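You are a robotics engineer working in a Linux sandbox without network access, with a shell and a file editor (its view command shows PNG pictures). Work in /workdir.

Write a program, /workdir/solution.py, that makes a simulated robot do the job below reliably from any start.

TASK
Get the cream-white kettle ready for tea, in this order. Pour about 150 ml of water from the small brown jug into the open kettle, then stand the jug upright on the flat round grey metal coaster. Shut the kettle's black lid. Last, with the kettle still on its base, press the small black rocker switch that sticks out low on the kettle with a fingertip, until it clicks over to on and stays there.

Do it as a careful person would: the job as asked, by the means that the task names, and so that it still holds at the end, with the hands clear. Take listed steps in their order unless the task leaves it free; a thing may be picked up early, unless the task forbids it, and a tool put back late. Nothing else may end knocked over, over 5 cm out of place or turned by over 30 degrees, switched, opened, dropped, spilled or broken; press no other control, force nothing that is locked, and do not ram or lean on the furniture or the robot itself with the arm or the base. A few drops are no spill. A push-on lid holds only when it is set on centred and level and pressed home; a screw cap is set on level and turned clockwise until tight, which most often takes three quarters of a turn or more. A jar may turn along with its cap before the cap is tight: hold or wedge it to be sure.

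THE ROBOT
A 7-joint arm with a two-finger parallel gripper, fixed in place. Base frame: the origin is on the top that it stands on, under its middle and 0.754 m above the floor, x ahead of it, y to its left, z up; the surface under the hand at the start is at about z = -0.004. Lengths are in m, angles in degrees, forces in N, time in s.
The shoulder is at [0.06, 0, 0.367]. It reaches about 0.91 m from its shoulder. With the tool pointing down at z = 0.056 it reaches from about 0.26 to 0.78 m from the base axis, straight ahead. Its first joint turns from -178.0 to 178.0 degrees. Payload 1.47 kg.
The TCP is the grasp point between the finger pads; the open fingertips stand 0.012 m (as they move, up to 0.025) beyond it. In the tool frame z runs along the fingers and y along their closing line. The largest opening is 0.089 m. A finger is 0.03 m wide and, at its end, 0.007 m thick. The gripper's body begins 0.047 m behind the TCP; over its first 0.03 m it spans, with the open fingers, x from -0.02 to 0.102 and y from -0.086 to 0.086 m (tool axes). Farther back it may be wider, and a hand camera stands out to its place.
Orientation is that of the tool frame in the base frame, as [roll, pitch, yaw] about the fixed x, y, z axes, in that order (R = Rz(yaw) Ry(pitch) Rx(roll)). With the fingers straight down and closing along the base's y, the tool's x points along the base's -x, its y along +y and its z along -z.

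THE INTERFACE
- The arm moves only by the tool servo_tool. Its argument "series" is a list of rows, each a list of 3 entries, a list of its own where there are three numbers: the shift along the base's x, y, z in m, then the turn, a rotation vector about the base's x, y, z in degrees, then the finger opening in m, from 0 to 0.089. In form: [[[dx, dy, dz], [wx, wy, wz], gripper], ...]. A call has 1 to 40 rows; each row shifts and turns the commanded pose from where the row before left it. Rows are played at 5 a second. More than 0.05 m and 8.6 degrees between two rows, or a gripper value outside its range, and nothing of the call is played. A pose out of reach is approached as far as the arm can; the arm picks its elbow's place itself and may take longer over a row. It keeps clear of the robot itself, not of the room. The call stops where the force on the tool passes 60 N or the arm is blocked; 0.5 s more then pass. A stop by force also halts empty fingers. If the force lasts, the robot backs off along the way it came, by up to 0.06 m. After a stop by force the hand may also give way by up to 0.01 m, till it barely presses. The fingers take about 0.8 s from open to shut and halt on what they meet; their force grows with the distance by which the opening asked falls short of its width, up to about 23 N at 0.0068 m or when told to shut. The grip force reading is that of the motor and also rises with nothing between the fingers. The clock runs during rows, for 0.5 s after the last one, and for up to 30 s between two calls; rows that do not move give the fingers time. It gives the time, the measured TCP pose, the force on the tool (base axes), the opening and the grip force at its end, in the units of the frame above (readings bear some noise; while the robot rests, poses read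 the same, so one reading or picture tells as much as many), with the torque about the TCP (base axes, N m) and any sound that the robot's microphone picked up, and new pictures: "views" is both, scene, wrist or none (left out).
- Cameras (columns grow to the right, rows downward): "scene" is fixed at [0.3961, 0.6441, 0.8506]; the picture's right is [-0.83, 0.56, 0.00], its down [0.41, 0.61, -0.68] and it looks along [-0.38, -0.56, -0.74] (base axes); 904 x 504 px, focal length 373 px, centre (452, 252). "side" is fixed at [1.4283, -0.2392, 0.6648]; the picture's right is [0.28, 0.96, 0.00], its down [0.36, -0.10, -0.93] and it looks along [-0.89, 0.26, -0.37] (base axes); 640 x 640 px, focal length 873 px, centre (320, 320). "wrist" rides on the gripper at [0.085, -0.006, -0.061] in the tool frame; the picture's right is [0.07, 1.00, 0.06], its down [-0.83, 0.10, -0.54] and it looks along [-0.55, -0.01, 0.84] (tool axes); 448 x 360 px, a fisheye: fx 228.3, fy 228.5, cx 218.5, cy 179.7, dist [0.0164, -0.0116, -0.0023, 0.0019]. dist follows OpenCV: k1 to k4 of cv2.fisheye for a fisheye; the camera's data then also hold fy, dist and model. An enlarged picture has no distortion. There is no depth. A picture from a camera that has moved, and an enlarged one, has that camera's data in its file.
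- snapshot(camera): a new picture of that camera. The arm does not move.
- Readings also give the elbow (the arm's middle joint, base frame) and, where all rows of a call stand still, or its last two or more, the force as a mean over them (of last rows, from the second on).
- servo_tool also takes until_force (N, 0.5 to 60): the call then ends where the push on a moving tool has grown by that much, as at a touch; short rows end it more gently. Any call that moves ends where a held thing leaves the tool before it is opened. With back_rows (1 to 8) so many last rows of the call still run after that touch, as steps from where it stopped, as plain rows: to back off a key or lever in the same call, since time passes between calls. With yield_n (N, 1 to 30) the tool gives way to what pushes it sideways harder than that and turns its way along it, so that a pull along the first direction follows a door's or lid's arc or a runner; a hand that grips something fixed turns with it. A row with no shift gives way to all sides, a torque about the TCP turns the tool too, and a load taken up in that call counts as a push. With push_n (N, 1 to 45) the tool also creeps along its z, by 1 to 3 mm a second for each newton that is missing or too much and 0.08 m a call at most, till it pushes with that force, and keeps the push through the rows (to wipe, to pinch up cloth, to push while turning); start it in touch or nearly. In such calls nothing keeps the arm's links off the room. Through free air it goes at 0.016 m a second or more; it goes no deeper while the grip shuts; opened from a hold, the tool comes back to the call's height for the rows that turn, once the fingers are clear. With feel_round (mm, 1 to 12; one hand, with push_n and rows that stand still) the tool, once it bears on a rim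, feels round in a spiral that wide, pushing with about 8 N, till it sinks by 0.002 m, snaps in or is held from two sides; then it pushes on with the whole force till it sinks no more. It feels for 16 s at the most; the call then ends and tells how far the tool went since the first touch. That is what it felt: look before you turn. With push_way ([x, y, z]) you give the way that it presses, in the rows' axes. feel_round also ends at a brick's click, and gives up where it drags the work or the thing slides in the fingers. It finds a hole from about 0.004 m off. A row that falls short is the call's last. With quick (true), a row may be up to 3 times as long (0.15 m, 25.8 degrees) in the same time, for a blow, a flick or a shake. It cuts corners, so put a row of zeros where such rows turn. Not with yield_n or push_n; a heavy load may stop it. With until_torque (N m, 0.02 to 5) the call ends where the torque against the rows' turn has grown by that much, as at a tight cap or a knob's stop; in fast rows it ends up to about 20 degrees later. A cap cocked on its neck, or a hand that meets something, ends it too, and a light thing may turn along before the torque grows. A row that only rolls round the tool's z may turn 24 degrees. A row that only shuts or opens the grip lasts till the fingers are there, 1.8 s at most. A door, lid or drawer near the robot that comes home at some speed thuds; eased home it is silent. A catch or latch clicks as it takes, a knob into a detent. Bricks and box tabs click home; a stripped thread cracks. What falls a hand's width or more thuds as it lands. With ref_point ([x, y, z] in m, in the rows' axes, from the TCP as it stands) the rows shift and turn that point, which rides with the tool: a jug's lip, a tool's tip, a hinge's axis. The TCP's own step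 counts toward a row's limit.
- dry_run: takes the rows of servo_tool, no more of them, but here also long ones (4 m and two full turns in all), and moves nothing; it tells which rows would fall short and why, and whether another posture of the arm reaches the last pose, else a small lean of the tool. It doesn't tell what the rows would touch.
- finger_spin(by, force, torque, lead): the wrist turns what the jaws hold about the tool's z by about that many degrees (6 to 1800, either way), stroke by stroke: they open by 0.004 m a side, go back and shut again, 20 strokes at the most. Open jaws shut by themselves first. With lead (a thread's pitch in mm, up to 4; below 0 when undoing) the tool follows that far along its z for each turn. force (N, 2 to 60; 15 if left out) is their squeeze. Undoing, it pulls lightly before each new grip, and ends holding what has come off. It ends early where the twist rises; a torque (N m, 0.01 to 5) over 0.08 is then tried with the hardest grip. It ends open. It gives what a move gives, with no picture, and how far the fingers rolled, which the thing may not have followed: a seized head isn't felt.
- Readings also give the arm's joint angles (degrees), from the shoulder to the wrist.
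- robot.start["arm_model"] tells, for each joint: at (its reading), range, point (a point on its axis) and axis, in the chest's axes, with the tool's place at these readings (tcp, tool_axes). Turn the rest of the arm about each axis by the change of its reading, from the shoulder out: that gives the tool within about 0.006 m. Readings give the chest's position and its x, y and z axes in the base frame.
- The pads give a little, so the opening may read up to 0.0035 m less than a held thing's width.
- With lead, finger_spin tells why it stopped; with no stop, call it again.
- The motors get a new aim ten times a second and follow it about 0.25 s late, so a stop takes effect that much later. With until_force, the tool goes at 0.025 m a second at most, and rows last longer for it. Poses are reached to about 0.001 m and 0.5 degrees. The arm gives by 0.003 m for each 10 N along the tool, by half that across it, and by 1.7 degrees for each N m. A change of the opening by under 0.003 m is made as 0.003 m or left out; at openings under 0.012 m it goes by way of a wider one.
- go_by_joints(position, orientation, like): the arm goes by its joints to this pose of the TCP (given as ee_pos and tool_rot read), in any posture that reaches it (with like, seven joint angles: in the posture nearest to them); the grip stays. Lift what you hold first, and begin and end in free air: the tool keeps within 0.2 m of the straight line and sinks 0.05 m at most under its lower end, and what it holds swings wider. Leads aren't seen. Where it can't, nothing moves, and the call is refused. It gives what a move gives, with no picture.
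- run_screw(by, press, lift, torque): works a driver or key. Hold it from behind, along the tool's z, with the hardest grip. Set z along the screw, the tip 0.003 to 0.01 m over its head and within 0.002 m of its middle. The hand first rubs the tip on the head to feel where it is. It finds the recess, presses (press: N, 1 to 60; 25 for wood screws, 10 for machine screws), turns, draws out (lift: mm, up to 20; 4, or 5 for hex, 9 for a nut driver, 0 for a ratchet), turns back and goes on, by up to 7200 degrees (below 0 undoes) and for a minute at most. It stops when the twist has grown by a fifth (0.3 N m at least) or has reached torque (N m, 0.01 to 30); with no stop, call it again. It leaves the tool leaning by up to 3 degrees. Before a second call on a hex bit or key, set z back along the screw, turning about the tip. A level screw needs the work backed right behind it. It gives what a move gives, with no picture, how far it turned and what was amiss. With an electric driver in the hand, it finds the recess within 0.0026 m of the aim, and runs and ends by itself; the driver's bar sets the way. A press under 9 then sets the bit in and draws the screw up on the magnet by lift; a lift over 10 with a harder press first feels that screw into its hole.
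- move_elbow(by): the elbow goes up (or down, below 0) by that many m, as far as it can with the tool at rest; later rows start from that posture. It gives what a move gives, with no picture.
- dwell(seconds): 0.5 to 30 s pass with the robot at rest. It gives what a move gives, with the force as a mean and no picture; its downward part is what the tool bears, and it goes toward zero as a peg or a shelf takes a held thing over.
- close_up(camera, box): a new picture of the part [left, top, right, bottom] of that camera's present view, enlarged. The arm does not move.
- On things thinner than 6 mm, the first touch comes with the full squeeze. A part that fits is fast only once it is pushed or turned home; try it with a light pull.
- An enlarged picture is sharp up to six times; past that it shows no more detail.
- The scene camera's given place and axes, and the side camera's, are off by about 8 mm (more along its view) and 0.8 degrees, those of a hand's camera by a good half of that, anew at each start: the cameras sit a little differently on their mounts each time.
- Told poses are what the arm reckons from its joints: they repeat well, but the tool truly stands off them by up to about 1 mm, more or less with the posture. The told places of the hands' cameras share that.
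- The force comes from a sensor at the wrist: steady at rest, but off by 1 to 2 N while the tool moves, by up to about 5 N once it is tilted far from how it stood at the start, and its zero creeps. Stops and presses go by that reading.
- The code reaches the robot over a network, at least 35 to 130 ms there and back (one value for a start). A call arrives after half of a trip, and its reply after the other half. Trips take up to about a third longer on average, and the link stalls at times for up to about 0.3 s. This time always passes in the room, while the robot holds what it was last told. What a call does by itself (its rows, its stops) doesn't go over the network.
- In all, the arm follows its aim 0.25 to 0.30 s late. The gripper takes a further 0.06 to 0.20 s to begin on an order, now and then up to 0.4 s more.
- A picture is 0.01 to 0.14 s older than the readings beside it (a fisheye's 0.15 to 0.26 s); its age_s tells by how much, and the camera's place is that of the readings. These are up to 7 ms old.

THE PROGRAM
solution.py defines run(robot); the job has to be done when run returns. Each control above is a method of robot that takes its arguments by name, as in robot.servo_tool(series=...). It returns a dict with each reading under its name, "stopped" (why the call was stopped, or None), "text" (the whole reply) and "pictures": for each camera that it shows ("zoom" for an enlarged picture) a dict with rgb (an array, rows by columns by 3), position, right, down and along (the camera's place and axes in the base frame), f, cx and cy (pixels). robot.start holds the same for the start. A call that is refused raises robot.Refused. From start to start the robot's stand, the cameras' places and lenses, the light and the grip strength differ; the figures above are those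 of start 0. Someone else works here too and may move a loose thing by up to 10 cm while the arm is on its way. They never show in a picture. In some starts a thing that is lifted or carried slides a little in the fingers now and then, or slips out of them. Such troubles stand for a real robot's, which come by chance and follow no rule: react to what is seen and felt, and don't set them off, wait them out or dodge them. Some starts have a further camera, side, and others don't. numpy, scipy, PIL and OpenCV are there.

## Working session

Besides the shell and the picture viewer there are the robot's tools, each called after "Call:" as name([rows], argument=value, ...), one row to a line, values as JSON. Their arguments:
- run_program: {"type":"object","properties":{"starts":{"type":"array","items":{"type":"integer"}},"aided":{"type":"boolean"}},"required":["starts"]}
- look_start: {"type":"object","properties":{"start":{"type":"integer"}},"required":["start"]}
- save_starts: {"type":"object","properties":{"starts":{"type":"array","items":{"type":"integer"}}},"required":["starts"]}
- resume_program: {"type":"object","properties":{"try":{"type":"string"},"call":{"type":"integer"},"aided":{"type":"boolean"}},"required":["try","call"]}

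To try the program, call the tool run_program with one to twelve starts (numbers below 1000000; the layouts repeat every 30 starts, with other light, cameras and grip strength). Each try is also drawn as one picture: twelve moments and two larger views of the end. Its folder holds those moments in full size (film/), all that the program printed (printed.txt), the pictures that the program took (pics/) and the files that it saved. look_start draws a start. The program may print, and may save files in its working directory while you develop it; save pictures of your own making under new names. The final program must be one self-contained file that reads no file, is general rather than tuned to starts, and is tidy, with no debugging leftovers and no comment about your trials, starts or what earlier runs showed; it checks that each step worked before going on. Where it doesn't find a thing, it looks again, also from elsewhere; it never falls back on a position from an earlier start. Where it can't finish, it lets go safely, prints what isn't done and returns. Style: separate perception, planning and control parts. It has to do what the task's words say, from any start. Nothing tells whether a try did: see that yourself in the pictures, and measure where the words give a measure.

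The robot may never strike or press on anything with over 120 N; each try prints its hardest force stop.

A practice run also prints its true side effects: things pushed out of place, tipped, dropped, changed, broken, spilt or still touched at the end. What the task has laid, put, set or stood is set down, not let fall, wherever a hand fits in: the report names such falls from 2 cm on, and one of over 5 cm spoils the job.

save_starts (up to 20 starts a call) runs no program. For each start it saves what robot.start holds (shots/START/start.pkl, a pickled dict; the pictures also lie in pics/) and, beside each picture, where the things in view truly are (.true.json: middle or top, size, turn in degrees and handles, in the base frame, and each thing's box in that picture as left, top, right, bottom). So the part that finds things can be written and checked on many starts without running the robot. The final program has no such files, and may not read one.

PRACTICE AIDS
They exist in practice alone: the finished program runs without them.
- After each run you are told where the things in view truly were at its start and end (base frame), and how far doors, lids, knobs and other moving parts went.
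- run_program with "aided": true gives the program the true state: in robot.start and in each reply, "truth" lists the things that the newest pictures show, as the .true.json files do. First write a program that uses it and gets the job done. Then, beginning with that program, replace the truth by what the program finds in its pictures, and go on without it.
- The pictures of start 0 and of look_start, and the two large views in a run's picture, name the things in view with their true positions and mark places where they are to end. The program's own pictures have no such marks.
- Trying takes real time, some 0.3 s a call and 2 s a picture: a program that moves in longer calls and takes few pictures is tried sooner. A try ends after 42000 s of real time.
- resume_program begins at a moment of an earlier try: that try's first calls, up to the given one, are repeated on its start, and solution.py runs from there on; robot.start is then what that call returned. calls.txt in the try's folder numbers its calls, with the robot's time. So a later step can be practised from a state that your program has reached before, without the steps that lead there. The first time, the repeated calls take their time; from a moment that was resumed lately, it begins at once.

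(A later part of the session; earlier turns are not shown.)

```bash
cd /workdir && ls -la . src dev && cat src/a_head.py && cat src/b_perc.py
```

```text
.:
total 44
drwxr-xr-x  8 agent agent  4096 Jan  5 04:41 .
drwxr-xr-x 22 root  root   4096 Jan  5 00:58 ..
drwxr-xr-x  2 agent agent  4096 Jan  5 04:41 dev
drwxr-xr-x  2 agent agent  4096 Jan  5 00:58 pics
drwxr-xr-x 17 agent agent  4096 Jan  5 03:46 runs
drwxr-xr-x 42 agent agent  4096 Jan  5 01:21 shots
-rw-r--r--  1 agent agent 10827 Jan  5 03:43 solution.py
drwxr-xr-x  2 agent agent  4096 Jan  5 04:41 src
drwxr-xr-x  3 agent agent  4096 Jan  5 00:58 start0

dev:
total 32232
drwxr-xr-x 2 agent agent    4096 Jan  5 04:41 .
drwxr-xr-x 8 agent agent    4096 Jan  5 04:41 ..
-rw-r--r-- 1 agent agent     357 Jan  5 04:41 S.py
-rw-r--r-- 1 agent agent    4729 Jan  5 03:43 aid1.py
-rw-r--r-- 1 agent agent    6098 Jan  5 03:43 base.py
-rw-r--r-- 1 agent agent     289 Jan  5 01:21 common.py
-rw-r--r-- 1 agent agent     879 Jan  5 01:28 geo.py
-rw-r--r-- 1 agent agent 4233441 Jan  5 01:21 m_scene_0.png
-rw-r--r-- 1 agent agent 4163777 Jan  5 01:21 m_scene_12.png
-rw-r--r-- 1 agent agent 4198803 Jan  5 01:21 m_scene_24.png
-rw-r--r-- 1 agent agent 3526819 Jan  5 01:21 m_side_0.png
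-rw-r--r-- 1 agent agent 3528655 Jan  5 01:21 m_side_15.png
-rw-r--r-- 1 agent agent 2979797 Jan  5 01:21 m_wrist_0.png
-rw-r--r-- 1 agent agent 3058283 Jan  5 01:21 m_wrist_12.png
-rw-r--r-- 1 agent agent 2947170 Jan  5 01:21 m_wrist_24.png
-rw-r--r-- 1 agent agent     810 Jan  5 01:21 mont.py
-rw-r--r-- 1 agent agent     760 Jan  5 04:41 p1.py
-rw-r--r-- 1 agent agent     473 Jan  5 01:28 pm.py
-rw-r--r-- 1 agent agent     801 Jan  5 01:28 t1.py
-rw-r--r-- 1 agent agent    1325 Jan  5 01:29 t2.py
-rw-r--r-- 1 agent agent     879 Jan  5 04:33 t3.py
-rw-r--r-- 1 agent agent    1644 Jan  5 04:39 t4.py
-rw-r--r-- 1 agent agent    1155 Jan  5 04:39 t5.py
-rw-r--r-- 1 agent agent     808 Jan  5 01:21 tab.py
-rw-r--r-- 1 agent agent 4273748 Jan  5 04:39 v.png

src:
total 36
drwxr-xr-x 2 agent agent  4096 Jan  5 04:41 .
drwxr-xr-x 8 agent agent  4096 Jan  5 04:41 ..
-rw-r--r-- 1 agent agent  4800 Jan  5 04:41 a_head.py
-rw-r--r-- 1 agent agent 17008 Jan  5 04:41 b_perc.py
"""Get the kettle ready for tea: pour from the jug, stand the jug on its coaster,
shut the kettle's lid and press its switch.

Lengths are in m, angles in degrees, forces in N and volumes in ml.
"""
from dataclasses import dataclass, field, replace
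from itertools import product

import cv2
import numpy as np
from scipy.ndimage import gaussian_filter1d, map_coordinates, maximum_filter
from scipy.optimize import least_squares
from scipy.spatial.transform import Rotation

# ======================================================================================
# Geometry, and the shapes of the things
# ======================================================================================

UP = np.array([0.0, 0.0, 1.0])
SHOULDER = np.array([0.06, 0.0, 0.367])

# The jug, from the middle of its foot, x toward its handle. Profiles are (radius, height).
JUG_HEIGHT, JUG_RIM, JUG_WALL = 0.111, 0.045, 0.003
JUG_PROFILE = np.array([(0.035, 0.0), (0.049, 0.033), (0.0395, 0.086), (JUG_RIM, JUG_HEIGHT)])
JUG_HANDLE = np.array([(0.046, 0.0935), (0.066, 0.092), (0.075, 0.087), (0.080, 0.077),
                       (0.079, 0.052), (0.074, 0.043), (0.066, 0.040), (0.054, 0.038)])
JUG_HANDLE_TUBE = 0.006

# The kettle, from the table under its axis, x toward its spout.
KETTLE_HEIGHT, KETTLE_RIM = 0.211, 0.061
KETTLE_FOOT, KETTLE_FOOT_HEIGHT = 0.077, 0.030
BASE_RADIUS, BASE_HEIGHT = 0.089, 0.024
SPOUT_REACH = 0.078
KETTLE_HANDLE = np.array([(-0.066, 0.195), (-0.105, 0.193), (-0.121, 0.175),
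                          (-0.121, 0.085), (-0.108, 0.066), (-0.078, 0.063)])
KETTLE_HANDLE_TUBE = 0.011
HINGE = np.array([-0.0615, 0.0, 0.215])
LID_RADIUS, LID_OPEN = 0.060, 82.0
KNOB_ALONG, KNOB_HEIGHT, KNOB_RADIUS = 0.074, 0.031, 0.011
SWITCH_BEARING = 120.0
SWITCH_PIVOT = (0.072, 0.039)
PADDLE_SPAN, PADDLE_HALF_WIDTH, PADDLE_HALF_THICKNESS = (0.027, 0.054), 0.013, 0.0035
SWITCH_ON = 14.0

COASTER_RADIUS, COASTER_HEIGHT = 0.05, 0.004


def unit(v):
    return v / np.linalg.norm(v, axis=-1, keepdims=True)


def heading(angle):
    """The level unit vector(s) at these angles from the x axis."""
    a = np.radians(angle)
    return np.stack([np.cos(a), np.sin(a), np.zeros_like(a)], axis=-1)


def bearing(v):
    return float(np.degrees(np.arctan2(v[1], v[0])))


def turn(axis, angle):
    return Rotation.from_rotvec(np.asarray(axis) * angle, degrees=True).as_matrix()


def ring(radius, height, count=24):
    return radius * heading(np.arange(count) * 360.0 / count) + height * UP


def upright_curve(pairs, count):
    """Evenly spaced points on a line of (x, z) pairs."""
    run = np.r_[0, np.cumsum(np.linalg.norm(np.diff(pairs, axis=0), axis=1))]
    at = np.linspace(0, run[-1], count)
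    return np.c_[np.interp(at, run, pairs[:, 0]), np.zeros(count), np.interp(at, run, pairs[:, 1])]


def jug_radius(height):
    return np.interp(height, JUG_PROFILE[:, 1], JUG_PROFILE[:, 0])


@dataclass
class Pose:
    p: np.ndarray
    R: np.ndarray

    def apply(self, points):
        return self.p + np.asarray(points) @ self.R.T

    def __matmul__(self, other):
        return Pose(self.apply(other.p), self.R @ other.R)

    def inverse(self):
        return Pose(-self.p @ self.R, self.R.T)

    def shifted(self, by):
        return Pose(self.p + by, self.R)

    def raised_to(self, z):
        return self.shifted(UP * max(0.0, z - self.p[2]))

    def change_to(self, other):
        """The shift and the rotation vector, in base axes, that lead to the other pose."""
        return other.p - self.p, Rotation.from_matrix(other.R @ self.R.T).as_rotvec(degrees=True)

    def steps_to(self, other, step, swing):
        """Poses on the straight way to the other pose, at most so far apart."""
        shift, twist = self.change_to(other)
        count = int(np.ceil(max(1, np.linalg.norm(shift) / step, np.linalg.norm(twist) / swing)))
        return [Pose(self.p + shift * t, turn(twist, t) @ self.R)
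                for t in np.arange(1, count + 1) / count]


@dataclass(eq=False)
class Thing:
    """Something that stands upright, with the round edges of it that were seen."""
    foot: np.ndarray
    yaw: float = 0.0
    size: float = 1.0
    sightings: list = field(default_factory=list)

    @property
    def pose(self):
        return Pose(self.foot, turn(UP, self.yaw))

    def at(self, points):
        return self.pose.apply(self.size * np.asarray(points))


def lid_pose(angle):
    """The lid in the kettle's frame: x from the hinge across it, z out of its top."""
    return Pose(HINGE, turn([0, -1, 0], angle))


def switch_pose(angle):
    """The switch in the kettle's frame: x from its pivot along the paddle."""
    return Pose(heading(SWITCH_BEARING) * SWITCH_PIVOT[0] + UP * SWITCH_PIVOT[1],
                turn(UP, SWITCH_BEARING) @ turn([0, 1, 0], angle))


# ======================================================================================
# Perception
# ======================================================================================

class View:
    """A picture, its colours taken relative to the table's, and its camera.

    A hand camera's view also has the tool's axes and the mount correction: a shift in the
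    tool's axes and a turn in the camera's, one array that all such views share.
    """

    def __init__(self, picture, tool_axes=np.eye(3), mount=np.zeros(6)):
        self.picture, self.tool_axes, self.mount = picture, tool_axes, mount
        self.told = Pose(np.array(picture["position"], float),
                         np.column_stack([picture[k] for k in ("right", "down", "along")]))
        rgb = cv2.GaussianBlur(np.asarray(picture["rgb"], np.float32), (0, 0), 0.6)
        self.colour = rgb / self._table_colour(rgb)
        red, blue = self.colour[..., 0], self.colour[..., 2]
        self.light = self.colour.mean(axis=2)
        self.warmth = red - blue
        self.tint = self.warmth / (red + blue + 0.08)
        self.brown = np.clip((self.tint - 0.12) / 0.2, 0, 1)
        self.dark = np.clip((0.7 - self.light) / 0.35, 0, 1)

    @staticmethod
    def _table_colour(rgb):
        pixels = rgb[::3, ::3].reshape(-1, 3) + 1
        level = pixels.mean(axis=1)
        warm = (pixels[:, 0] - pixels[:, 2]) / level
        bright = level >= 0.5 * np.percentile(level, 80)
        pale = warm <= max(0.2, np.percentile(warm[bright], 30))
        return np.median(pixels[bright & pale], axis=0)

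    def camera(self, mount=None):
        mount = self.mount if mount is None else mount
        return Pose(self.told.p + self.tool_axes @ mount[:3], self.told.R @ turn(mount[3:], 1))

    def project(self, points):
        """Array coordinates (column, row) of points in the base frame."""
        lens = self.picture
        x, y, z = np.moveaxis(self.camera().inverse().apply(points), -1, 0)
        if lens.get("model") == "fisheye":
            off = np.maximum(np.hypot(x, y), 1e-9)
            angle = np.minimum(np.arctan2(off, z), 1.6)
            gain = angle * np.polyval(np.r_[lens["dist"][::-1], 1], angle ** 2) / off
        else:
            gain = 1 / np.maximum(z, 0.01)
        return np.stack([lens["cx"] + lens["f"] * x * gain,
                         lens["cy"] + lens.get("fy", lens["f"]) * y * gain], axis=-1) - 0.5

    def sample(self, layer, points, outside=0.0):
        column, row = np.moveaxis(self.project(points), -1, 0)
        planes = [map_coordinates(plane, [row, column], order=1, cval=outside)
                  for plane in np.moveaxis(np.atleast_3d(layer), -1, 0)]
        return planes[0] if layer.ndim == 2 else np.stack(planes, axis=-1)


def table_grid(middle, reach, step):
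    """A level square grid of places, indexed [x, y]."""
    span = np.arange(-round(reach / step), round(reach / step) + 1) * step
    return middle + np.stack(np.broadcast_arrays(span[:, None], span[None], 0.0), axis=-1)


def within_reach(places):
    distance = np.linalg.norm((places - SHOULDER)[..., :2], axis=-1)
    return (distance > 0.14) & (distance < 0.85)


def best_places(score, places, count):
    peaks = np.argwhere(score == maximum_filter(score, 5))
    peaks = sorted(peaks, key=lambda i: -score[tuple(i)])[:count]
    return [(places[tuple(i)], float(score[tuple(i)])) for i in peaks]


def climb(score, start, steps, rounds):
    """Maximise a score by steps along each coordinate, halving them after every round."""
    best, value = np.array(start, float), score(start)
    for level in range(rounds):
        moves = np.vstack([np.diag(steps), -np.diag(steps)]) / 2 ** level
        for _ in range(12):
            values = [score(best + move) for move in moves]
            if max(values) <= value:
                break
            best, value = best + moves[np.argmax(values)], max(values)
    return best, value


def strongest_edges(view, layer, points, normals, band, sign=0):
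    """For each point, how far along its normal the layer changes most, and how strongly.

    With a sign, only a rise (+1) or a fall (-1) counts; without, the layer has colours.
    """
    offsets = np.linspace(-band, band, 25)
    values = view.sample(layer, points[:, None] + normals[:, None] * offsets[:, None], np.nan)
    slope = gaussian_filter1d(values, 1.2, axis=1, order=1, mode="nearest")
    strength = np.nan_to_num(sign * slope if sign else np.linalg.norm(slope, axis=-1))
    peak = np.clip(strength.argmax(axis=1), 1, len(offsets) - 2)
    before, top, after = (strength[np.arange(len(points)), peak + k] for k in (-1, 0, 1))
    part = np.clip(0.5 * (after - before) / np.maximum(2 * top - before - after, 1e-9), -1, 1)
    return offsets[peak] + part * (offsets[1] - offsets[0]), top


@dataclass
class Sighting:
    """A level round edge in one view: rays in the camera's frame, and the share found."""
    view: View
    rays: np.ndarray
    share: float
    centre: np.ndarray
    radius: float

    def misses(self, centre, radius, mount=None):
        """By how many pixels each ray misses this level circle."""
        camera = self.view.camera(mount)
        rays = self.rays @ camera.R.T
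        reach = (centre[2] - camera.p[2]) / rays[:, 2]
        off = np.linalg.norm(camera.p + rays * reach[:, None] - centre, axis=1) - radius
        return off / reach * self.view.picture["f"]


def trace_circle(view, layer, centre, radius, sign=0, band=0.012):
    """Follow a level round edge that lies near the given circle."""
    spokes = ring(1, 0, 72)
    terms = np.c_[spokes[:, :2], np.ones(len(spokes))]
    pixel = np.linalg.norm(view.camera().p - centre) / view.picture["f"]
    triples = np.array([(np.arange(3) * gap + first) % 72
                        for gap in (10, 16, 24) for first in range(0, 72, 2)])
    for width in (max(band, 4 * pixel), 4 * pixel, 3 * pixel):
        points = centre + radius * spokes
        offset, strength = strongest_edges(view, layer, points, spokes, width, sign)
        clear = strength > max(0.15 * np.percentile(strength, 75), 1e-3)
        guesses = np.linalg.solve(terms[triples], offset[triples][..., None])[..., 0]
        agree = (np.abs(guesses @ terms.T - offset) < max(0.8 * pixel, 0.1 * width)) & clear
        good = agree[agree.sum(axis=1).argmax()]
        change = np.linalg.lstsq(terms * good[:, None], offset * good, rcond=0.05)[0]
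        centre, radius = centre + np.r_[change[:2], 0], radius + change[2]
    rays = unit(view.camera().inverse().apply((points + spokes * offset[:, None])[good]))
    return Sighting(view, rays, float(good.mean()), centre, radius)


def jug_evidence(view, places):
    """How much each place looks like a brown jug with no brown around it."""
    sight = unit(places + 0.06 * UP - view.camera().p)
    across = unit(np.cross(sight, [0.01, 0.0, 1.0]))
    halo = np.stack([across, np.cross(sight, across), sight], axis=-2)
    around = places[..., None, :] + 0.06 * UP + ring(0.088, 0, 14) @ halo
    wall = places[..., None, :] + np.vstack([ring(0.041, 0.105, 12), ring(0.038, 0.085, 6)])
    return (view.sample(view.brown, wall).mean(axis=-1)
            - 2 * view.sample(view.brown, around).mean(axis=-1))


def find_jug(views, middle, reach):
    """Where about the jug stands, or None."""
    places = table_grid(middle, reach, max(0.004, reach / 90))
    score = np.mean([np.maximum(jug_evidence(view, places), 0) for view in views], axis=0)
    place, value = best_places(score * within_reach(places), places, 1)[0]
    return place if value > 0.45 / np.sqrt(len(views)) else None


def sight_jug_rim(view, place):
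    rim = trace_circle(view, view.warmth, place + JUG_HEIGHT * UP, JUG_RIM, sign=-1)
    return rim if rim.share > 0.4 and abs(rim.radius / JUG_RIM - 1) < 0.16 else None


def find_handle(views, jug):
    """The direction of the jug's handle: where a narrow brown bar stands out from it."""
    yaws = np.arange(0.0, 360.0, 0.5)
    bar = upright_curve(JUG_HANDLE[:5], 12)[2:] * jug.size
    points = jug.foot + heading(yaws)[:, None] * bar[:, :1] + UP * bar[:, 2:]
    side = heading(yaws + 90)[:, None]
    score = np.zeros(len(yaws))
    for view in views:
        on = np.mean([view.sample(view.warmth, points + side * d)
                      for d in (-0.004, 0, 0.004)], axis=0)
        beside = np.max([view.sample(view.warmth, points + side * d)
                         for d in (-0.011, 0.011)], axis=0)
        score += (on - beside).mean(axis=1)
    return float(yaws[gaussian_filter1d(score, 2, mode="wrap").argmax()])


def sight_water(view, jug):
    """The edge of the water in the jug: a grey disc against the brown wall behind it."""
    levels = np.arange(0.008, 0.1, 0.002)
    away = bearing(jug.foot - view.camera().p)
    spokes = heading(away + np.linspace(-75, 75, 41))

    def shore(level, extra=0.0):
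        return jug.foot + jug.size * (spokes * (jug_radius(level) - JUG_WALL + extra) + UP * level)

    contrast = [np.median(view.sample(view.tint, shore(level, 0.002))
                          - view.sample(view.tint, shore(level, -0.003))) for level in levels]
    level = levels[np.argmax(contrast)]
    if max(contrast) < 0.08:
        return None
    offset, strength = strongest_edges(view, view.tint, shore(level), spokes, 0.004, sign=1)
    good = strength > 0.4 * np.median(strength)
    rays = unit(view.camera().inverse().apply((shore(level) + spokes * offset[:, None])[good]))
    return Sighting(view, rays, float(good.mean()), jug.at(UP * level), jug_radius(level))


def find_coaster(views, middle, reach, others):
    """Where about a round edge of the coaster's size lies on the table, or None."""
    step = 0.0025
    places = table_grid(middle, reach + COASTER_RADIUS, step)
    spot = table_grid(np.zeros(3), COASTER_RADIUS + 0.01, step)
    spot = spot[..., 0] + 1j * spot[..., 1]
    band = np.exp(-0.5 * ((np.abs(spot) - COASTER_RADIUS) / 0.002) ** 2)
    pattern = band * np.exp(2j * np.angle(spot)) / band.sum()
    disc = (np.abs(spot) < COASTER_RADIUS + 0.01).astype(float)
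    score = np.zeros(places.shape[:2])
    for view in views:
        top = places + COASTER_HEIGHT * UP
        plan = cv2.GaussianBlur(view.sample(view.colour, top), (0, 0), 1.0)
        slope = np.gradient(plan, axis=0) + 1j * np.gradient(plan, axis=1)
        grain = (slope ** 2).sum(axis=2) / ((np.abs(slope) ** 2).sum(axis=2) + 0.012 ** 2)
        roundness = (cv2.filter2D(grain.real, -1, pattern.real)
                     + cv2.filter2D(grain.imag, -1, pattern.imag))
        foreign = (view.sample(view.tint, top) > 0.35) | (plan.mean(axis=2) < 0.15)
        score += np.maximum(roundness - 2 * cv2.filter2D(1.0 * foreign, -1, disc / disc.sum()), 0)
    for other in others:
        score[np.linalg.norm((places - other.foot)[..., :2], axis=-1) < 0.06] = 0
    place, value = best_places(score * within_reach(places) / len(views), places, 1)[0]
    return place if value > 0.45 / np.sqrt(len(views)) else None


def sight_coaster(view, place):
    edge = trace_circle(view, view.colour, place + COASTER_HEIGHT * UP, COASTER_RADIUS, band=0.007)
    return edge if edge.share > 0.55 and abs(edge.radius / COASTER_RADIUS - 1) < 0.12 else None


def lid_outline(angle):
    disc = [LID_RADIUS, 0, 0] + np.vstack([ring(LID_RADIUS, -0.003), ring(LID_RADIUS, 0.004)])
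    return lid_pose(angle).apply(disc)


def paddle_outline(angle):
    return switch_pose(angle).apply(list(product(
        PADDLE_SPAN, (-PADDLE_HALF_WIDTH, PADDLE_HALF_WIDTH),
        (-PADDLE_HALF_THICKNESS, PADDLE_HALF_THICKNESS))))


def kettle_parts(eye, lid):
    """The kettle as convex parts (points, darkness), the farthest from the eye first."""
    bar = upright_curve(KETTLE_HANDLE, 8)
    girth = KETTLE_HANDLE_TUBE * np.vstack([np.eye(3), -np.eye(3)])
    fittings = [np.vstack([a + girth, b + girth]) for a, b in zip(bar, bar[1:])]
    fittings.append(paddle_outline(0))
    facing = [unit(part.mean(axis=0)[:2]) @ eye[:2] > 0.03 for part in fittings]
    mouth = np.vstack([ring(KETTLE_RIM - 0.004, KETTLE_HEIGHT),
                       [SPOUT_REACH - 0.008, 0, KETTLE_HEIGHT]])
    body = np.vstack([ring(KETTLE_FOOT, KETTLE_FOOT_HEIGHT), ring(KETTLE_RIM, KETTLE_HEIGHT)])
    return ([(np.vstack([ring(BASE_RADIUS, 0), ring(BASE_RADIUS, BASE_HEIGHT)]), 1.0)]
            + [(part, 1.0) for part, near in zip(fittings, facing) if not near]
            + [(body, -0.5)]
            + [(part, 1.0) for part, near in zip(fittings, facing) if near]
            + [(mouth, 0.7), (lid_outline(lid), 1.0)])


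def outline_match(view, thing, parts):
    """The area, in pixels, over which the drawn parts are as dark or light as the picture."""
    drawing = np.full(view.dark.shape, 100, np.uint8)
    pixels = view.project(thing.at(np.vstack([points for points, _ in parts])))
    ends = np.cumsum([len(points) for points, _ in parts])
    for corners, (_, darkness) in zip(np.split(pixels, ends[:-1]), parts):
        hull = cv2.convexHull(np.round(corners * 16).astype(np.int32))
        cv2.fillConvexPoly(drawing, hull, int(100 + 100 * darkness), cv2.LINE_AA, 4)
    (left, top), (right, bottom) = np.maximum([pixels.min(axis=0), pixels.max(axis=0) + 2], 0)
    box = np.s_[int(top):int(bottom), int(left):int(right)]
    return float(((drawing[box] / 100 - 1) * (2 * view.dark[box] - 1)).sum())


def kettle_match(views, kettle, lid=LID_OPEN):
    """The mean area, in square metres, over which the views agree with the kettle's look."""
    total = 0.0
    for view in views:
        eye = kettle.pose.inverse().apply(view.camera().p)
        pixel = np.linalg.norm(eye - 0.2 * UP) / view.picture["f"]
        total += outline_match(view, kettle, kettle_parts(eye, lid)) * pixel ** 2
    return total / len(views)


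def fit_kettle(views, kettle, lid=LID_OPEN, rounds=4):
    """Shift and turn the kettle till its drawing fits the views best."""
    drawn = [kettle_parts(kettle.pose.inverse().apply(view.camera().p), lid) for view in views]

    def moved(by):
        return replace(kettle, foot=kettle.foot + [by[0], by[1], 0], yaw=kettle.yaw + by[2])

    def match(by):
        return sum(outline_match(view, moved(by), parts) for view, parts in zip(views, drawn))

    return moved(climb(match, np.zeros(3), [0.006, 0.006, 5.0], rounds)[0])


def kettle_evidence(view, places):
    """How much each place looks like a light body with a dark mouth on a dark base."""
    toward = unit((view.camera().p - places) * [1, 1, 0] + 1e-9)
    axes = np.stack([toward, np.cross(UP, toward), np.broadcast_to(UP, toward.shape)], axis=-2)
    front = heading(np.linspace(-50, 50, 6))

    def darkness(points, outside):
        return view.sample(view.dark, places[..., None, :] + points @ axes, outside).mean(axis=-1)

    return (darkness(ring(0.045, KETTLE_HEIGHT, 8), 0) + darkness(front * 0.085 + 0.018 * UP, 0)
            - darkness(np.vstack([front * 0.074 + 0.06 * UP, front * 0.063 + 0.18 * UP]), 1)
            - darkness(front * 0.115, 1))


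def find_kettle(views, middle, reach):
    """The open kettle, or None."""
    places = table_grid(middle, reach, 0.008)
    score = np.mean([kettle_evidence(view, places) for view in views], axis=0)
    found = []
    for place, _ in best_places(np.where(within_reach(places), score, -2), places, 4):
        turned = max((Thing(place, yaw) for yaw in range(0, 360, 20)),
                     key=lambda kettle: kettle_match(views, kettle))
        kettle = fit_kettle(views, turned, rounds=2)
        near = table_grid(kettle.foot, 0.008, 0.004)
        evidence = np.mean([kettle_evidence(view, near).max() for view in views])
        found.append((evidence * max(kettle_match(views, kettle), 0), kettle))
    value, kettle = max(found, key=lambda entry: entry[0])
    kettle.dbg = sorted([round(v, 4) for v, _ in found])
    return fit_kettle(views, kettle) if value > 0.010 else None


def adjust(mount, table, circles):
    """Fit the hand camera's mount, the table's height and the round things to all sightings.

    circles lists (thing, height of its foot over the table, radius and height of its edge).
    The mount and the things are changed in place; the table's height is returned.
    """
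    def misfit(x):
        parts = [x[:3] / 0.004, x[3:6] / 0.4, x[6:7] / 0.015]
        for (thing, lift, radius, height), (u, v, size) in zip(circles, x[7:].reshape(-1, 3)):
            centre = np.array([u, v, x[6] + lift + height * size])
            parts.append([(size - 1) / 0.01])
            parts += [0.7 * seen.misses(centre, radius * size, x[:6]) for seen in thing.sightings]
        return np.concatenate(parts)

    start = np.concatenate([mount, [table]] + [[*c[0].foot[:2], c[0].size] for c in circles])
    x = least_squares(misfit, start, x_scale="jac").x
    mount[:] = x[:6]
    for (thing, lift, _, _), (u, v, size) in zip(circles, x[7:].reshape(-1, 3)):
        thing.foot, thing.size = np.array([u, v, x[6] + lift]), size
    return float(x[6])
```

```bash
cd /workdir && cat dev/base.py dev/aid1.py dev/S.py dev/common.py dev/p1.py dev/geo.py dev/pm.py
```

```text
import numpy as np, pickle, cv2, time
from scipy.spatial.transform import Rotation as Rot
def unit(v): v=np.asarray(v,float); return v/np.linalg.norm(v)
def frame(z,x):
    z=unit(z); x=np.asarray(x,float); x=unit(x-z*(x@z)); return np.column_stack([x,np.cross(z,x),z])
def rot(axis,deg): return Rot.from_rotvec(unit(axis)*np.radians(deg)).as_matrix()
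def hd(deg): return np.array([np.cos(np.radians(deg)),np.sin(np.radians(deg)),0.])
UP=np.array([0,0,1.])
class Arm:
    def __init__(s,robot):
        s.r=robot; s.last=robot.start; s.grip=0.089; s.log=[]; s.n=0
        s.truth={t['name']:t for t in robot.start.get('truth',[])}
    def upd(s,r):
        if 'ee_pos' in r: s.last=r
        for t in r.get('truth',[]) or []: s.truth[t['name']]=t
        return r
    @property
    def p(s): return np.array(s.last['ee_pos'])
    @property
    def R(s): return Rot.from_euler('xyz',s.last['tool_rot'],degrees=True).as_matrix()
    def move(s,p=None,R=None,grip=None,step=0.03,turn=6,hold=0,**kw):
        p=s.p if p is None else np.asarray(p); R=s.R if R is None else R
        if grip is not None: s.grip=grip
        d=p-s.p; w=Rot.from_matrix(R@s.R.T).as_rotvec(degrees=True)
        n=int(max(1,np.ceil(np.linalg.norm(d)/step),np.ceil(np.linalg.norm(w)/turn)))
        rows=[[list(d/n),list(w/n),s.grip]]*n+[[[0,0,0],[0,0,0],s.grip]]*hold
        while rows:
            r=s.upd(s.r.servo_tool(series=rows[:40],**kw)); rows=rows[40:]
            if r['stopped']: print('STOP',r['stopped']); break
        return r
    def show(s,tag=''):
        l=s.last; print(tag,'t',l['clock'],l['ee_pos'],l['tool_rot'],'F',l['contact_force'],'T',l['ft_torque'],'w',l['gripper_width'],l['finger_force'],'q',l['joint angles'])
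    def snap(s,cam,tag,box=None):
        r=s.r.snapshot(camera=cam) if box is None else s.r.close_up(camera=cam,box=[int(b) for b in box])
        s.upd(r); pic=list(r['pictures'].values())[0]
        pickle.dump(dict(pic=pic,truth=dict(s.truth),p=s.p,R=s.R),open(f'{s.n:02d}_{tag}.pkl','wb')); s.n+=1
        return pic
    def zoom(s,cam,P,half,tag):
        c=s.r.start['pictures'][cam] if 'pictures' in s.r.start and cam in s.r.start['pictures'] else None
        if c is None:
            if not hasattr(s,'cams'): s.cams={}
            if cam not in s.cams: s.cams[cam]=s.snap(cam,'full')
            c=s.cams[cam]
        d=np.asarray(P)-c['position']; z=d@c['along']
        u=c['cx']+c['f']*(d@c['right'])/z; v=c['cy']+c['f']*(d@c['down'])/z; h=c['f']*half/z
        H,W=c['rgb'].shape[:2]
        return s.snap(cam,tag,[max(0,u-h),max(0,v-h),min(W,u+h),min(H,v+h)])
class Kin:
    def __init__(s,start):
        m=start['arm_model']; o=np.array(start['chest position'])
        s.q0=np.array(m['at']); s.pt=np.array(m['point'])+o; s.ax=np.array([unit(a) for a in m['axis']])
        s.tcp=np.array(m['tcp'])+o; s.R0=np.array(m['tool_axes']).T; s.lim=np.array(m['range'])
    def fk(s,q):
        R=np.eye(3); t=np.zeros(3); P=[]; A=[]
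        Rs=Rot.from_rotvec(s.ax*np.radians(np.asarray(q)-s.q0)[:,None]).as_matrix()
        for i in range(7):
            P.append(R@s.pt[i]+t); A.append(R@s.ax[i])
            t=t+R@(s.pt[i]-Rs[i]@s.pt[i]); R=R@Rs[i]
        return R@s.tcp+t,R@s.R0,np.array(P),np.array(A)
    def ik(s,p,R,seed,pull=0.2):
        q=np.array(seed,float)
        for it in range(60):
            p1,R1,P,A=s.fk(q)
            e=np.r_[p-p1,0.3*Rot.from_matrix(R@R1.T).as_rotvec()]
            J=np.vstack([np.cross(A,p1-P).T,0.3*A.T])
            Ji=J.T@np.linalg.inv(J@J.T+1e-4*np.eye(6))
            dq=np.degrees(Ji@e)
            if it<30: dq+=pull*(np.eye(7)-Ji@J)@(np.array([0,0,1,0,0,0,0])*(seed-q))
            elif np.linalg.norm(e)<1e-4: break
            q=np.clip(q+dq*min(1,20/max(abs(dq).max(),1e-9)),s.lim[:,0]+3,s.lim[:,1]-3)
        return q if np.linalg.norm(e)<1e-3 else None
    def natural(s,p,R):
        return s.ik(p,R,np.array([np.degrees(np.arctan2(p[1],p[0]-.06)),0,0,80,0,80,0.]))
def things(T):
    j=T['stoneware jug']; k=T['kettle']; z=j['foot_top_z'][0]
    jo=np.array(j['centre'])-.0185*hd(j['yaw']); jo[2]=z
    ko=np.array(k['centre'])-.0315*hd(k['yaw']); ko[2]=T['coaster']['foot_top_z'][0]
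    return jo,j['yaw'],ko,k['yaw'],np.array(T['coaster']['centre'])
def goj(a,K,p,R,like=None):
    q=K.natural(np.asarray(p),R) if like is None else like
    kw={} if q is None else dict(like=[float(v) for v in q])
    return a.upd(a.r.go_by_joints(position=[float(v) for v in p],orientation=[float(v) for v in Rot.from_matrix(R).as_euler('xyz',degrees=True)],**kw))
def pitched(head,pitch):
    f=hd(head); c,s=np.cos(np.radians(pitch)),np.sin(np.radians(pitch))
    return frame(f*c-UP*s,f*s+UP*c)
def jt(a):
    j=a.truth['stoneware jug']; return {k:v for k,v in j.items() if k not in('name','box')}
def follow(a,poses,hold=0,**kw):
    p,R=a.p,a.R; rows=[]
    for p1,R1 in poses:
        d=p1-p; w=Rot.from_matrix(R1@R.T).as_rotvec(degrees=True)
        n=int(max(1,np.ceil(np.linalg.norm(d)/.03),np.ceil(np.linalg.norm(w)/6)))
        rows+=[[list(d/n),list(w/n),a.grip]]*n; p,R=p1,R1
    rows+=[[[0,0,0],[0,0,0],a.grip]]*hold
    while rows:
        r=a.upd(a.r.servo_tool(series=rows[:40],**kw)); rows=rows[40:]
        if r['stopped']: print('STOP',r['stopped']); break
    return r
STD={'stopped','text','clock','ee_pos','tool_rot','contact_force','mean force','ft_torque','gripper_width','finger_force','joint angles','elbow','chest position','chest axes','truth','pictures'}
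_u=Arm.upd
def upd(s,r):
    ex={k:v for k,v in r.items() if k not in STD and not k.startswith('joints allow')}
    ls=[l for l in r['text'].split('\n') if l.split(':')[0] not in STD and not l.startswith('joints allow')] if 'ee_pos' in r else []
    if ex or ls: print('EXTRA',r.get('clock'),ex,ls)
    return _u(s,r)
Arm.upd=upd
def upd(s,r):
    ex={k:str(v)[:60] for k,v in r.items() if k not in STD and not k.startswith('joints allow') and k!='taken'}
    if ex: print('EXTRA',r.get('clock'),ex)
    s.log.append({k:v for k,v in r.items() if k not in('pictures','text')})
    return _u(s,r)
Arm.upd=upd
CAM=np.array([.088,0,-.062])
def run(robot):
    a=Arm(robot)
    try: job(robot,a)
    finally: pickle.dump((robot.start,a.log),open('log.pk','wb')); print('.'*1500)
def job(robot,a):
    K=Kin(robot.start); rng=np.random.default_rng(int(abs(a.p[0])*1e4))
    def jj(tag):
        j=a.truth['stoneware jug']; print(tag,a.last['clock'],'inhand',((j['centre']-a.p)@a.R).round(4),j['yaw'],j['tilt'],a.last['gripper_width'],a.last['contact_force'])
    def view(c,head,pitch,tag,joints=False):
        R=pitched(head,pitch); p=c-R@CAM
        goj(a,K,p,R) if joints else a.move(p,R)
        a.snap('wrist',tag); return things(a.truth)
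    def weigh(tag):
        r=a.upd(robot.dwell(seconds=3)); print('W',tag,r['clock'],r['mean force'],r['ft_torque'])
    jo,jy,ko,ky,co=things(a.truth)
    az=np.degrees(np.arctan2(jo[1],jo[0]-.06))
    jo,jy,ko,ky,co=view(jo+UP*.55,az,70,'survey',True)
    F=hd(ky+180); L=np.cross(UP,F)
    jo,jy,ko,ky,co=view(ko+F*.07+UP*.47,ky+180,90,'kettle')
    a.move([co[0],co[1],.4])
    jo,jy,ko,ky,co=view(co+F*.06+UP*.33,ky+180,90,'coaster')
    jo,jy,ko,ky,co=view(jo+UP*.36,ky+180,75,'jug0')
    jo,jy,ko,ky,co=view(jo-hd(jy)*.07+UP*.25,jy+180,90,'jug1')
    jo,jy,ko,ky,co=view(jo-hd(jy-90)*.05+UP*.28,jy-90,65,'jug2')
    for i in range(3):
        R=frame(-UP,hd(jy-90)); g=jo+hd(jy)*.059+UP*.088
        a.move(g+UP*.07,R,grip=.07); a.snap('wrist','pre'); j0=jo
        jo,jy,ko,ky,co=things(a.truth)
        if np.linalg.norm(jo-j0)<.003: break
        print('MOVED')
    a.move(g,step=.01,until_force=8); a.snap('wrist','at'); weigh('empty')
    a.upd(robot.servo_tool(series=[[[0,0,0],[0,0,0],0.]]*3)); a.grip=0; a.snap('wrist','shut'); jj('shut')
    a.move(g+UP*.015,step=.005); weigh('full'); a.snap('wrist','lift'); jj('lift')
    a.move(g+UP*.24,step=.015); a.snap('wrist','up'); jj('up')
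    if a.last['gripper_width']<.03: return
    F=hd(ky+180); L=np.cross(UP,F)
    def pour(t):
        h=np.interp(t,[0,30,50,60,75,90],[.135,.11,.072,.058,.038,.03])
        lip=ko+UP*(.213+h)+L*.008+F*.01
        Rt=rot(F,t)
        return lip+Rt@(L*.104-UP*.023),Rt@frame(-UP,F)
    a.move(pour(0)[0]+F*.07,pour(0)[1],step=.012,turn=4)
    a.move(*pour(0),step=.012,turn=4); a.snap('wrist','t0'); jj('t0')
    if a.last['gripper_width']<.03: return
    follow(a,[pour(x) for x in np.arange(3,43,3)]); weigh('before'); a.snap('wrist','t42'); jj('t42')
    th=rng.uniform(72,84); print('TILT',th)
    follow(a,[pour(x) for x in np.linspace(42,th,9)[1:]]+[pour(th)]*10+[pour(x) for x in np.linspace(th,42,9)[1:]])
    print('took',a.last['clock']); weigh('after'); a.snap('wrist','u42'); jj('u42')
    follow(a,[pour(x) for x in np.arange(39,-1,-3)]); a.snap('wrist','u0'); jj('u0')
    a.move(a.p+F*.2,step=.015)
    d=co+L*.059+UP*.09
    a.move([d[0],d[1],a.p[2]],step=.015); a.snap('wrist','c1'); jj('c1'); co=things(a.truth)[4]; d=co+L*.059+UP*.09
    a.move(d+UP*.1,step=.015); a.snap('wrist','c2'); jj('c2');co=things(a.truth)[4]; d=co+L*.059+UP*.09
    a.move(d+UP*.025,step=.015); a.snap('wrist','c3'); jj('c3'); weigh('rest')
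    a.move(d-UP*.01,step=.003,until_force=4)
    a.move(grip=.07,hold=3); weigh('empty2'); a.move(d+UP*.07); a.snap('wrist','post')
    jo,jy,ko,ky,co=things(a.truth)
    view(jo+UP*.27+L*.06,ky+180,85,'post1')
    view(jo+UP*.27-L*.06,ky+180,85,'post2')
    a.move(a.p+UP*.2,grip=0)
    R=frame(-UP,F); H=ko-F*.0615+UP*.215
    def lid(t):
        c,s=np.cos(np.radians(t)),np.sin(np.radians(t))
        return H+(F*c+UP*s)*.068+(UP*c-F*s)*.027-F*.015+UP*(.025-.007),R
    a.move(lid(82)[0]-F*.015+UP*.09,R); a.snap('wrist','lid0')
    a.move(lid(82)[0]-F*.015,step=.01,until_force=6)
    t0=82
    for t in (75,65,55,45):
        follow(a,[lid(x) for x in np.linspace(t0,t,4)[1:]],until_force=12); t0=t; a.snap('wrist',f'lid{t}'); print('lid',t,a.last['contact_force'],a.truth['kettle lid']['now'])
    kn=H+F*.074+UP*(.0275+.025)
    a.move(kn+UP*.1); a.snap('wrist','lidd')
    a.move(kn+UP*.02,until_force=10)
    for f in (3,10,20,30,45):
        r=a.move(a.p-UP*.04,step=.002,until_force=f); print('press',f,(a.p-kn).round(4))
        if 'heard' in r: break
    a.move(a.p+UP*.07); a.snap('wrist','lidq'); print(a.truth['kettle lid']['now'])
    sw=np.array(a.truth['kettle switch']['handles'][0]); out=hd(ky-60)
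    R=frame(-UP-out*.15,np.cross(out,UP))
    a.move(sw+UP*.3+out*.04,R); a.snap('wrist','sw0')
    a.move(sw+UP*.08+out*.012,step=.02); a.snap('wrist','sw1'); a.show()
    a.move(sw+UP*.04+out*.002,step=.02)
    a.move(sw+UP*.01+out*.002,step=.002,until_force=2); print('touch',(a.p-sw).round(4))
    a.move(sw+UP*.015+out*.002,step=.002,until_force=15); print('press',(a.p-sw).round(4))
    a.move(sw+UP*.08+out*.012); a.snap('wrist','sw3'); a.move(sw+UP*.3+out*.04)
import glob,pickle,time,sys
for _f in sorted(glob.glob('/workdir/src/[a-e]_*.py')): exec(compile(open(_f).read(),_f,'exec'))
from base import things
from common import load
np.set_printoptions(precision=1,suppress=True,linewidth=200)
def pk(d,tag): return pickle.load(open(sorted(glob.glob(f'{d}/*_{tag}.pkl'))[0],'rb'))
def wrap(a): return (a+180)%360-180
import pickle, json, numpy as np, glob
def load(s):
    st=pickle.load(open(f'/workdir/shots/{s}/start.pkl','rb'))
    T={}
    for f in glob.glob(f'/workdir/shots/{s}/pics/*.true.json'):
        for t in json.load(open(f))['things']:
            T.setdefault(t['name'],t)
    return st,T
from S import *
for s in range(40):
    st,T=load(s); jo,jy,ko,ky,co=things(T); V={k:View(p) for k,p in st['pictures'].items()}
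    out=[]; t=time.time()
    for ks in(('scene','wrist','side'),('scene','wrist'),('wrist',)):
        j=find_jug([V[k] for k in ks],np.array([.2,0,0]),.8); out.append(None if j is None else round(np.linalg.norm((j-jo)[:2])*1e3))
    for ks in(('scene',),('wrist',)):
        k=find_kettle([V[k] for k in ks],jo,.45); out.append(None if k is None else (round(np.linalg.norm((k.foot-ko)[:2])*1e3),round(wrap(k.yaw-ky-180)),[float(v) for v in k.dbg[-2:]]))
    c=find_coaster([V['wrist']],jo,.45,[Thing(jo),Thing(ko)]); out.append(None if c is None else round(np.linalg.norm((c-co)[:2])*1e3))
    print(s,out,round(time.time()-t,1))
import numpy as np,pickle,cv2
from base import *
def proj(c,P):
    d=np.asarray(P)-c['position']; x=d@c['right']; y=d@c['down']; z=d@c['along']
    if c.get('model')=='fisheye':
        r=np.hypot(x,y); th=np.arctan2(r,z); k=c['dist']; td=th*(1+k[0]*th**2+k[1]*th**4+k[2]*th**6+k[3]*th**8)
        s=td/np.maximum(r,1e-9); return np.stack([c['cx']+c['f']*x*s,c['cy']+c['fy']*y*s],-1)
    return np.stack([c['cx']+c['f']*x/z,c['cy']+c['f']*y/z],-1)
def ray(c,uv):
    uv=np.asarray(uv,float); d=c['along']+((uv[...,0:1]-c['cx'])*c['right']+(uv[...,1:2]-c['cy'])*c['down'])/c['f']; return d/np.linalg.norm(d,axis=-1,keepdims=True)
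def circ(o,r,z,n=120):
    a=np.linspace(0,2*np.pi,n); return np.asarray(o)+np.stack([r*np.cos(a),r*np.sin(a),z+0*a],-1)
def draw(im,c,P,col,s=1):
    uv=proj(c,P)*s-.5; cv2.polylines(im,[np.round(uv*16).astype(np.int32)],False,col,1,cv2.LINE_AA,4)
import sys,pickle,cv2,glob
from mont import mont
out,cols,size=sys.argv[1],int(sys.argv[2]),int(sys.argv[3])
ims=[]
for f in sys.argv[4:]:
    im=pickle.load(open(f,'rb'))['pic']['rgb'][...,::-1] if f.endswith('pkl') else cv2.imread(f)
    s=size/max(im.shape[:2]); im=cv2.resize(im,None,fx=s,fy=s,interpolation=cv2.INTER_AREA if s<1 else cv2.INTER_CUBIC)
    cv2.putText(im,f.split('/')[-1][:-4],(3,14),0,.45,(0,255,255),1); ims.append(im)
cv2.imwrite(out,mont(ims,cols))
```

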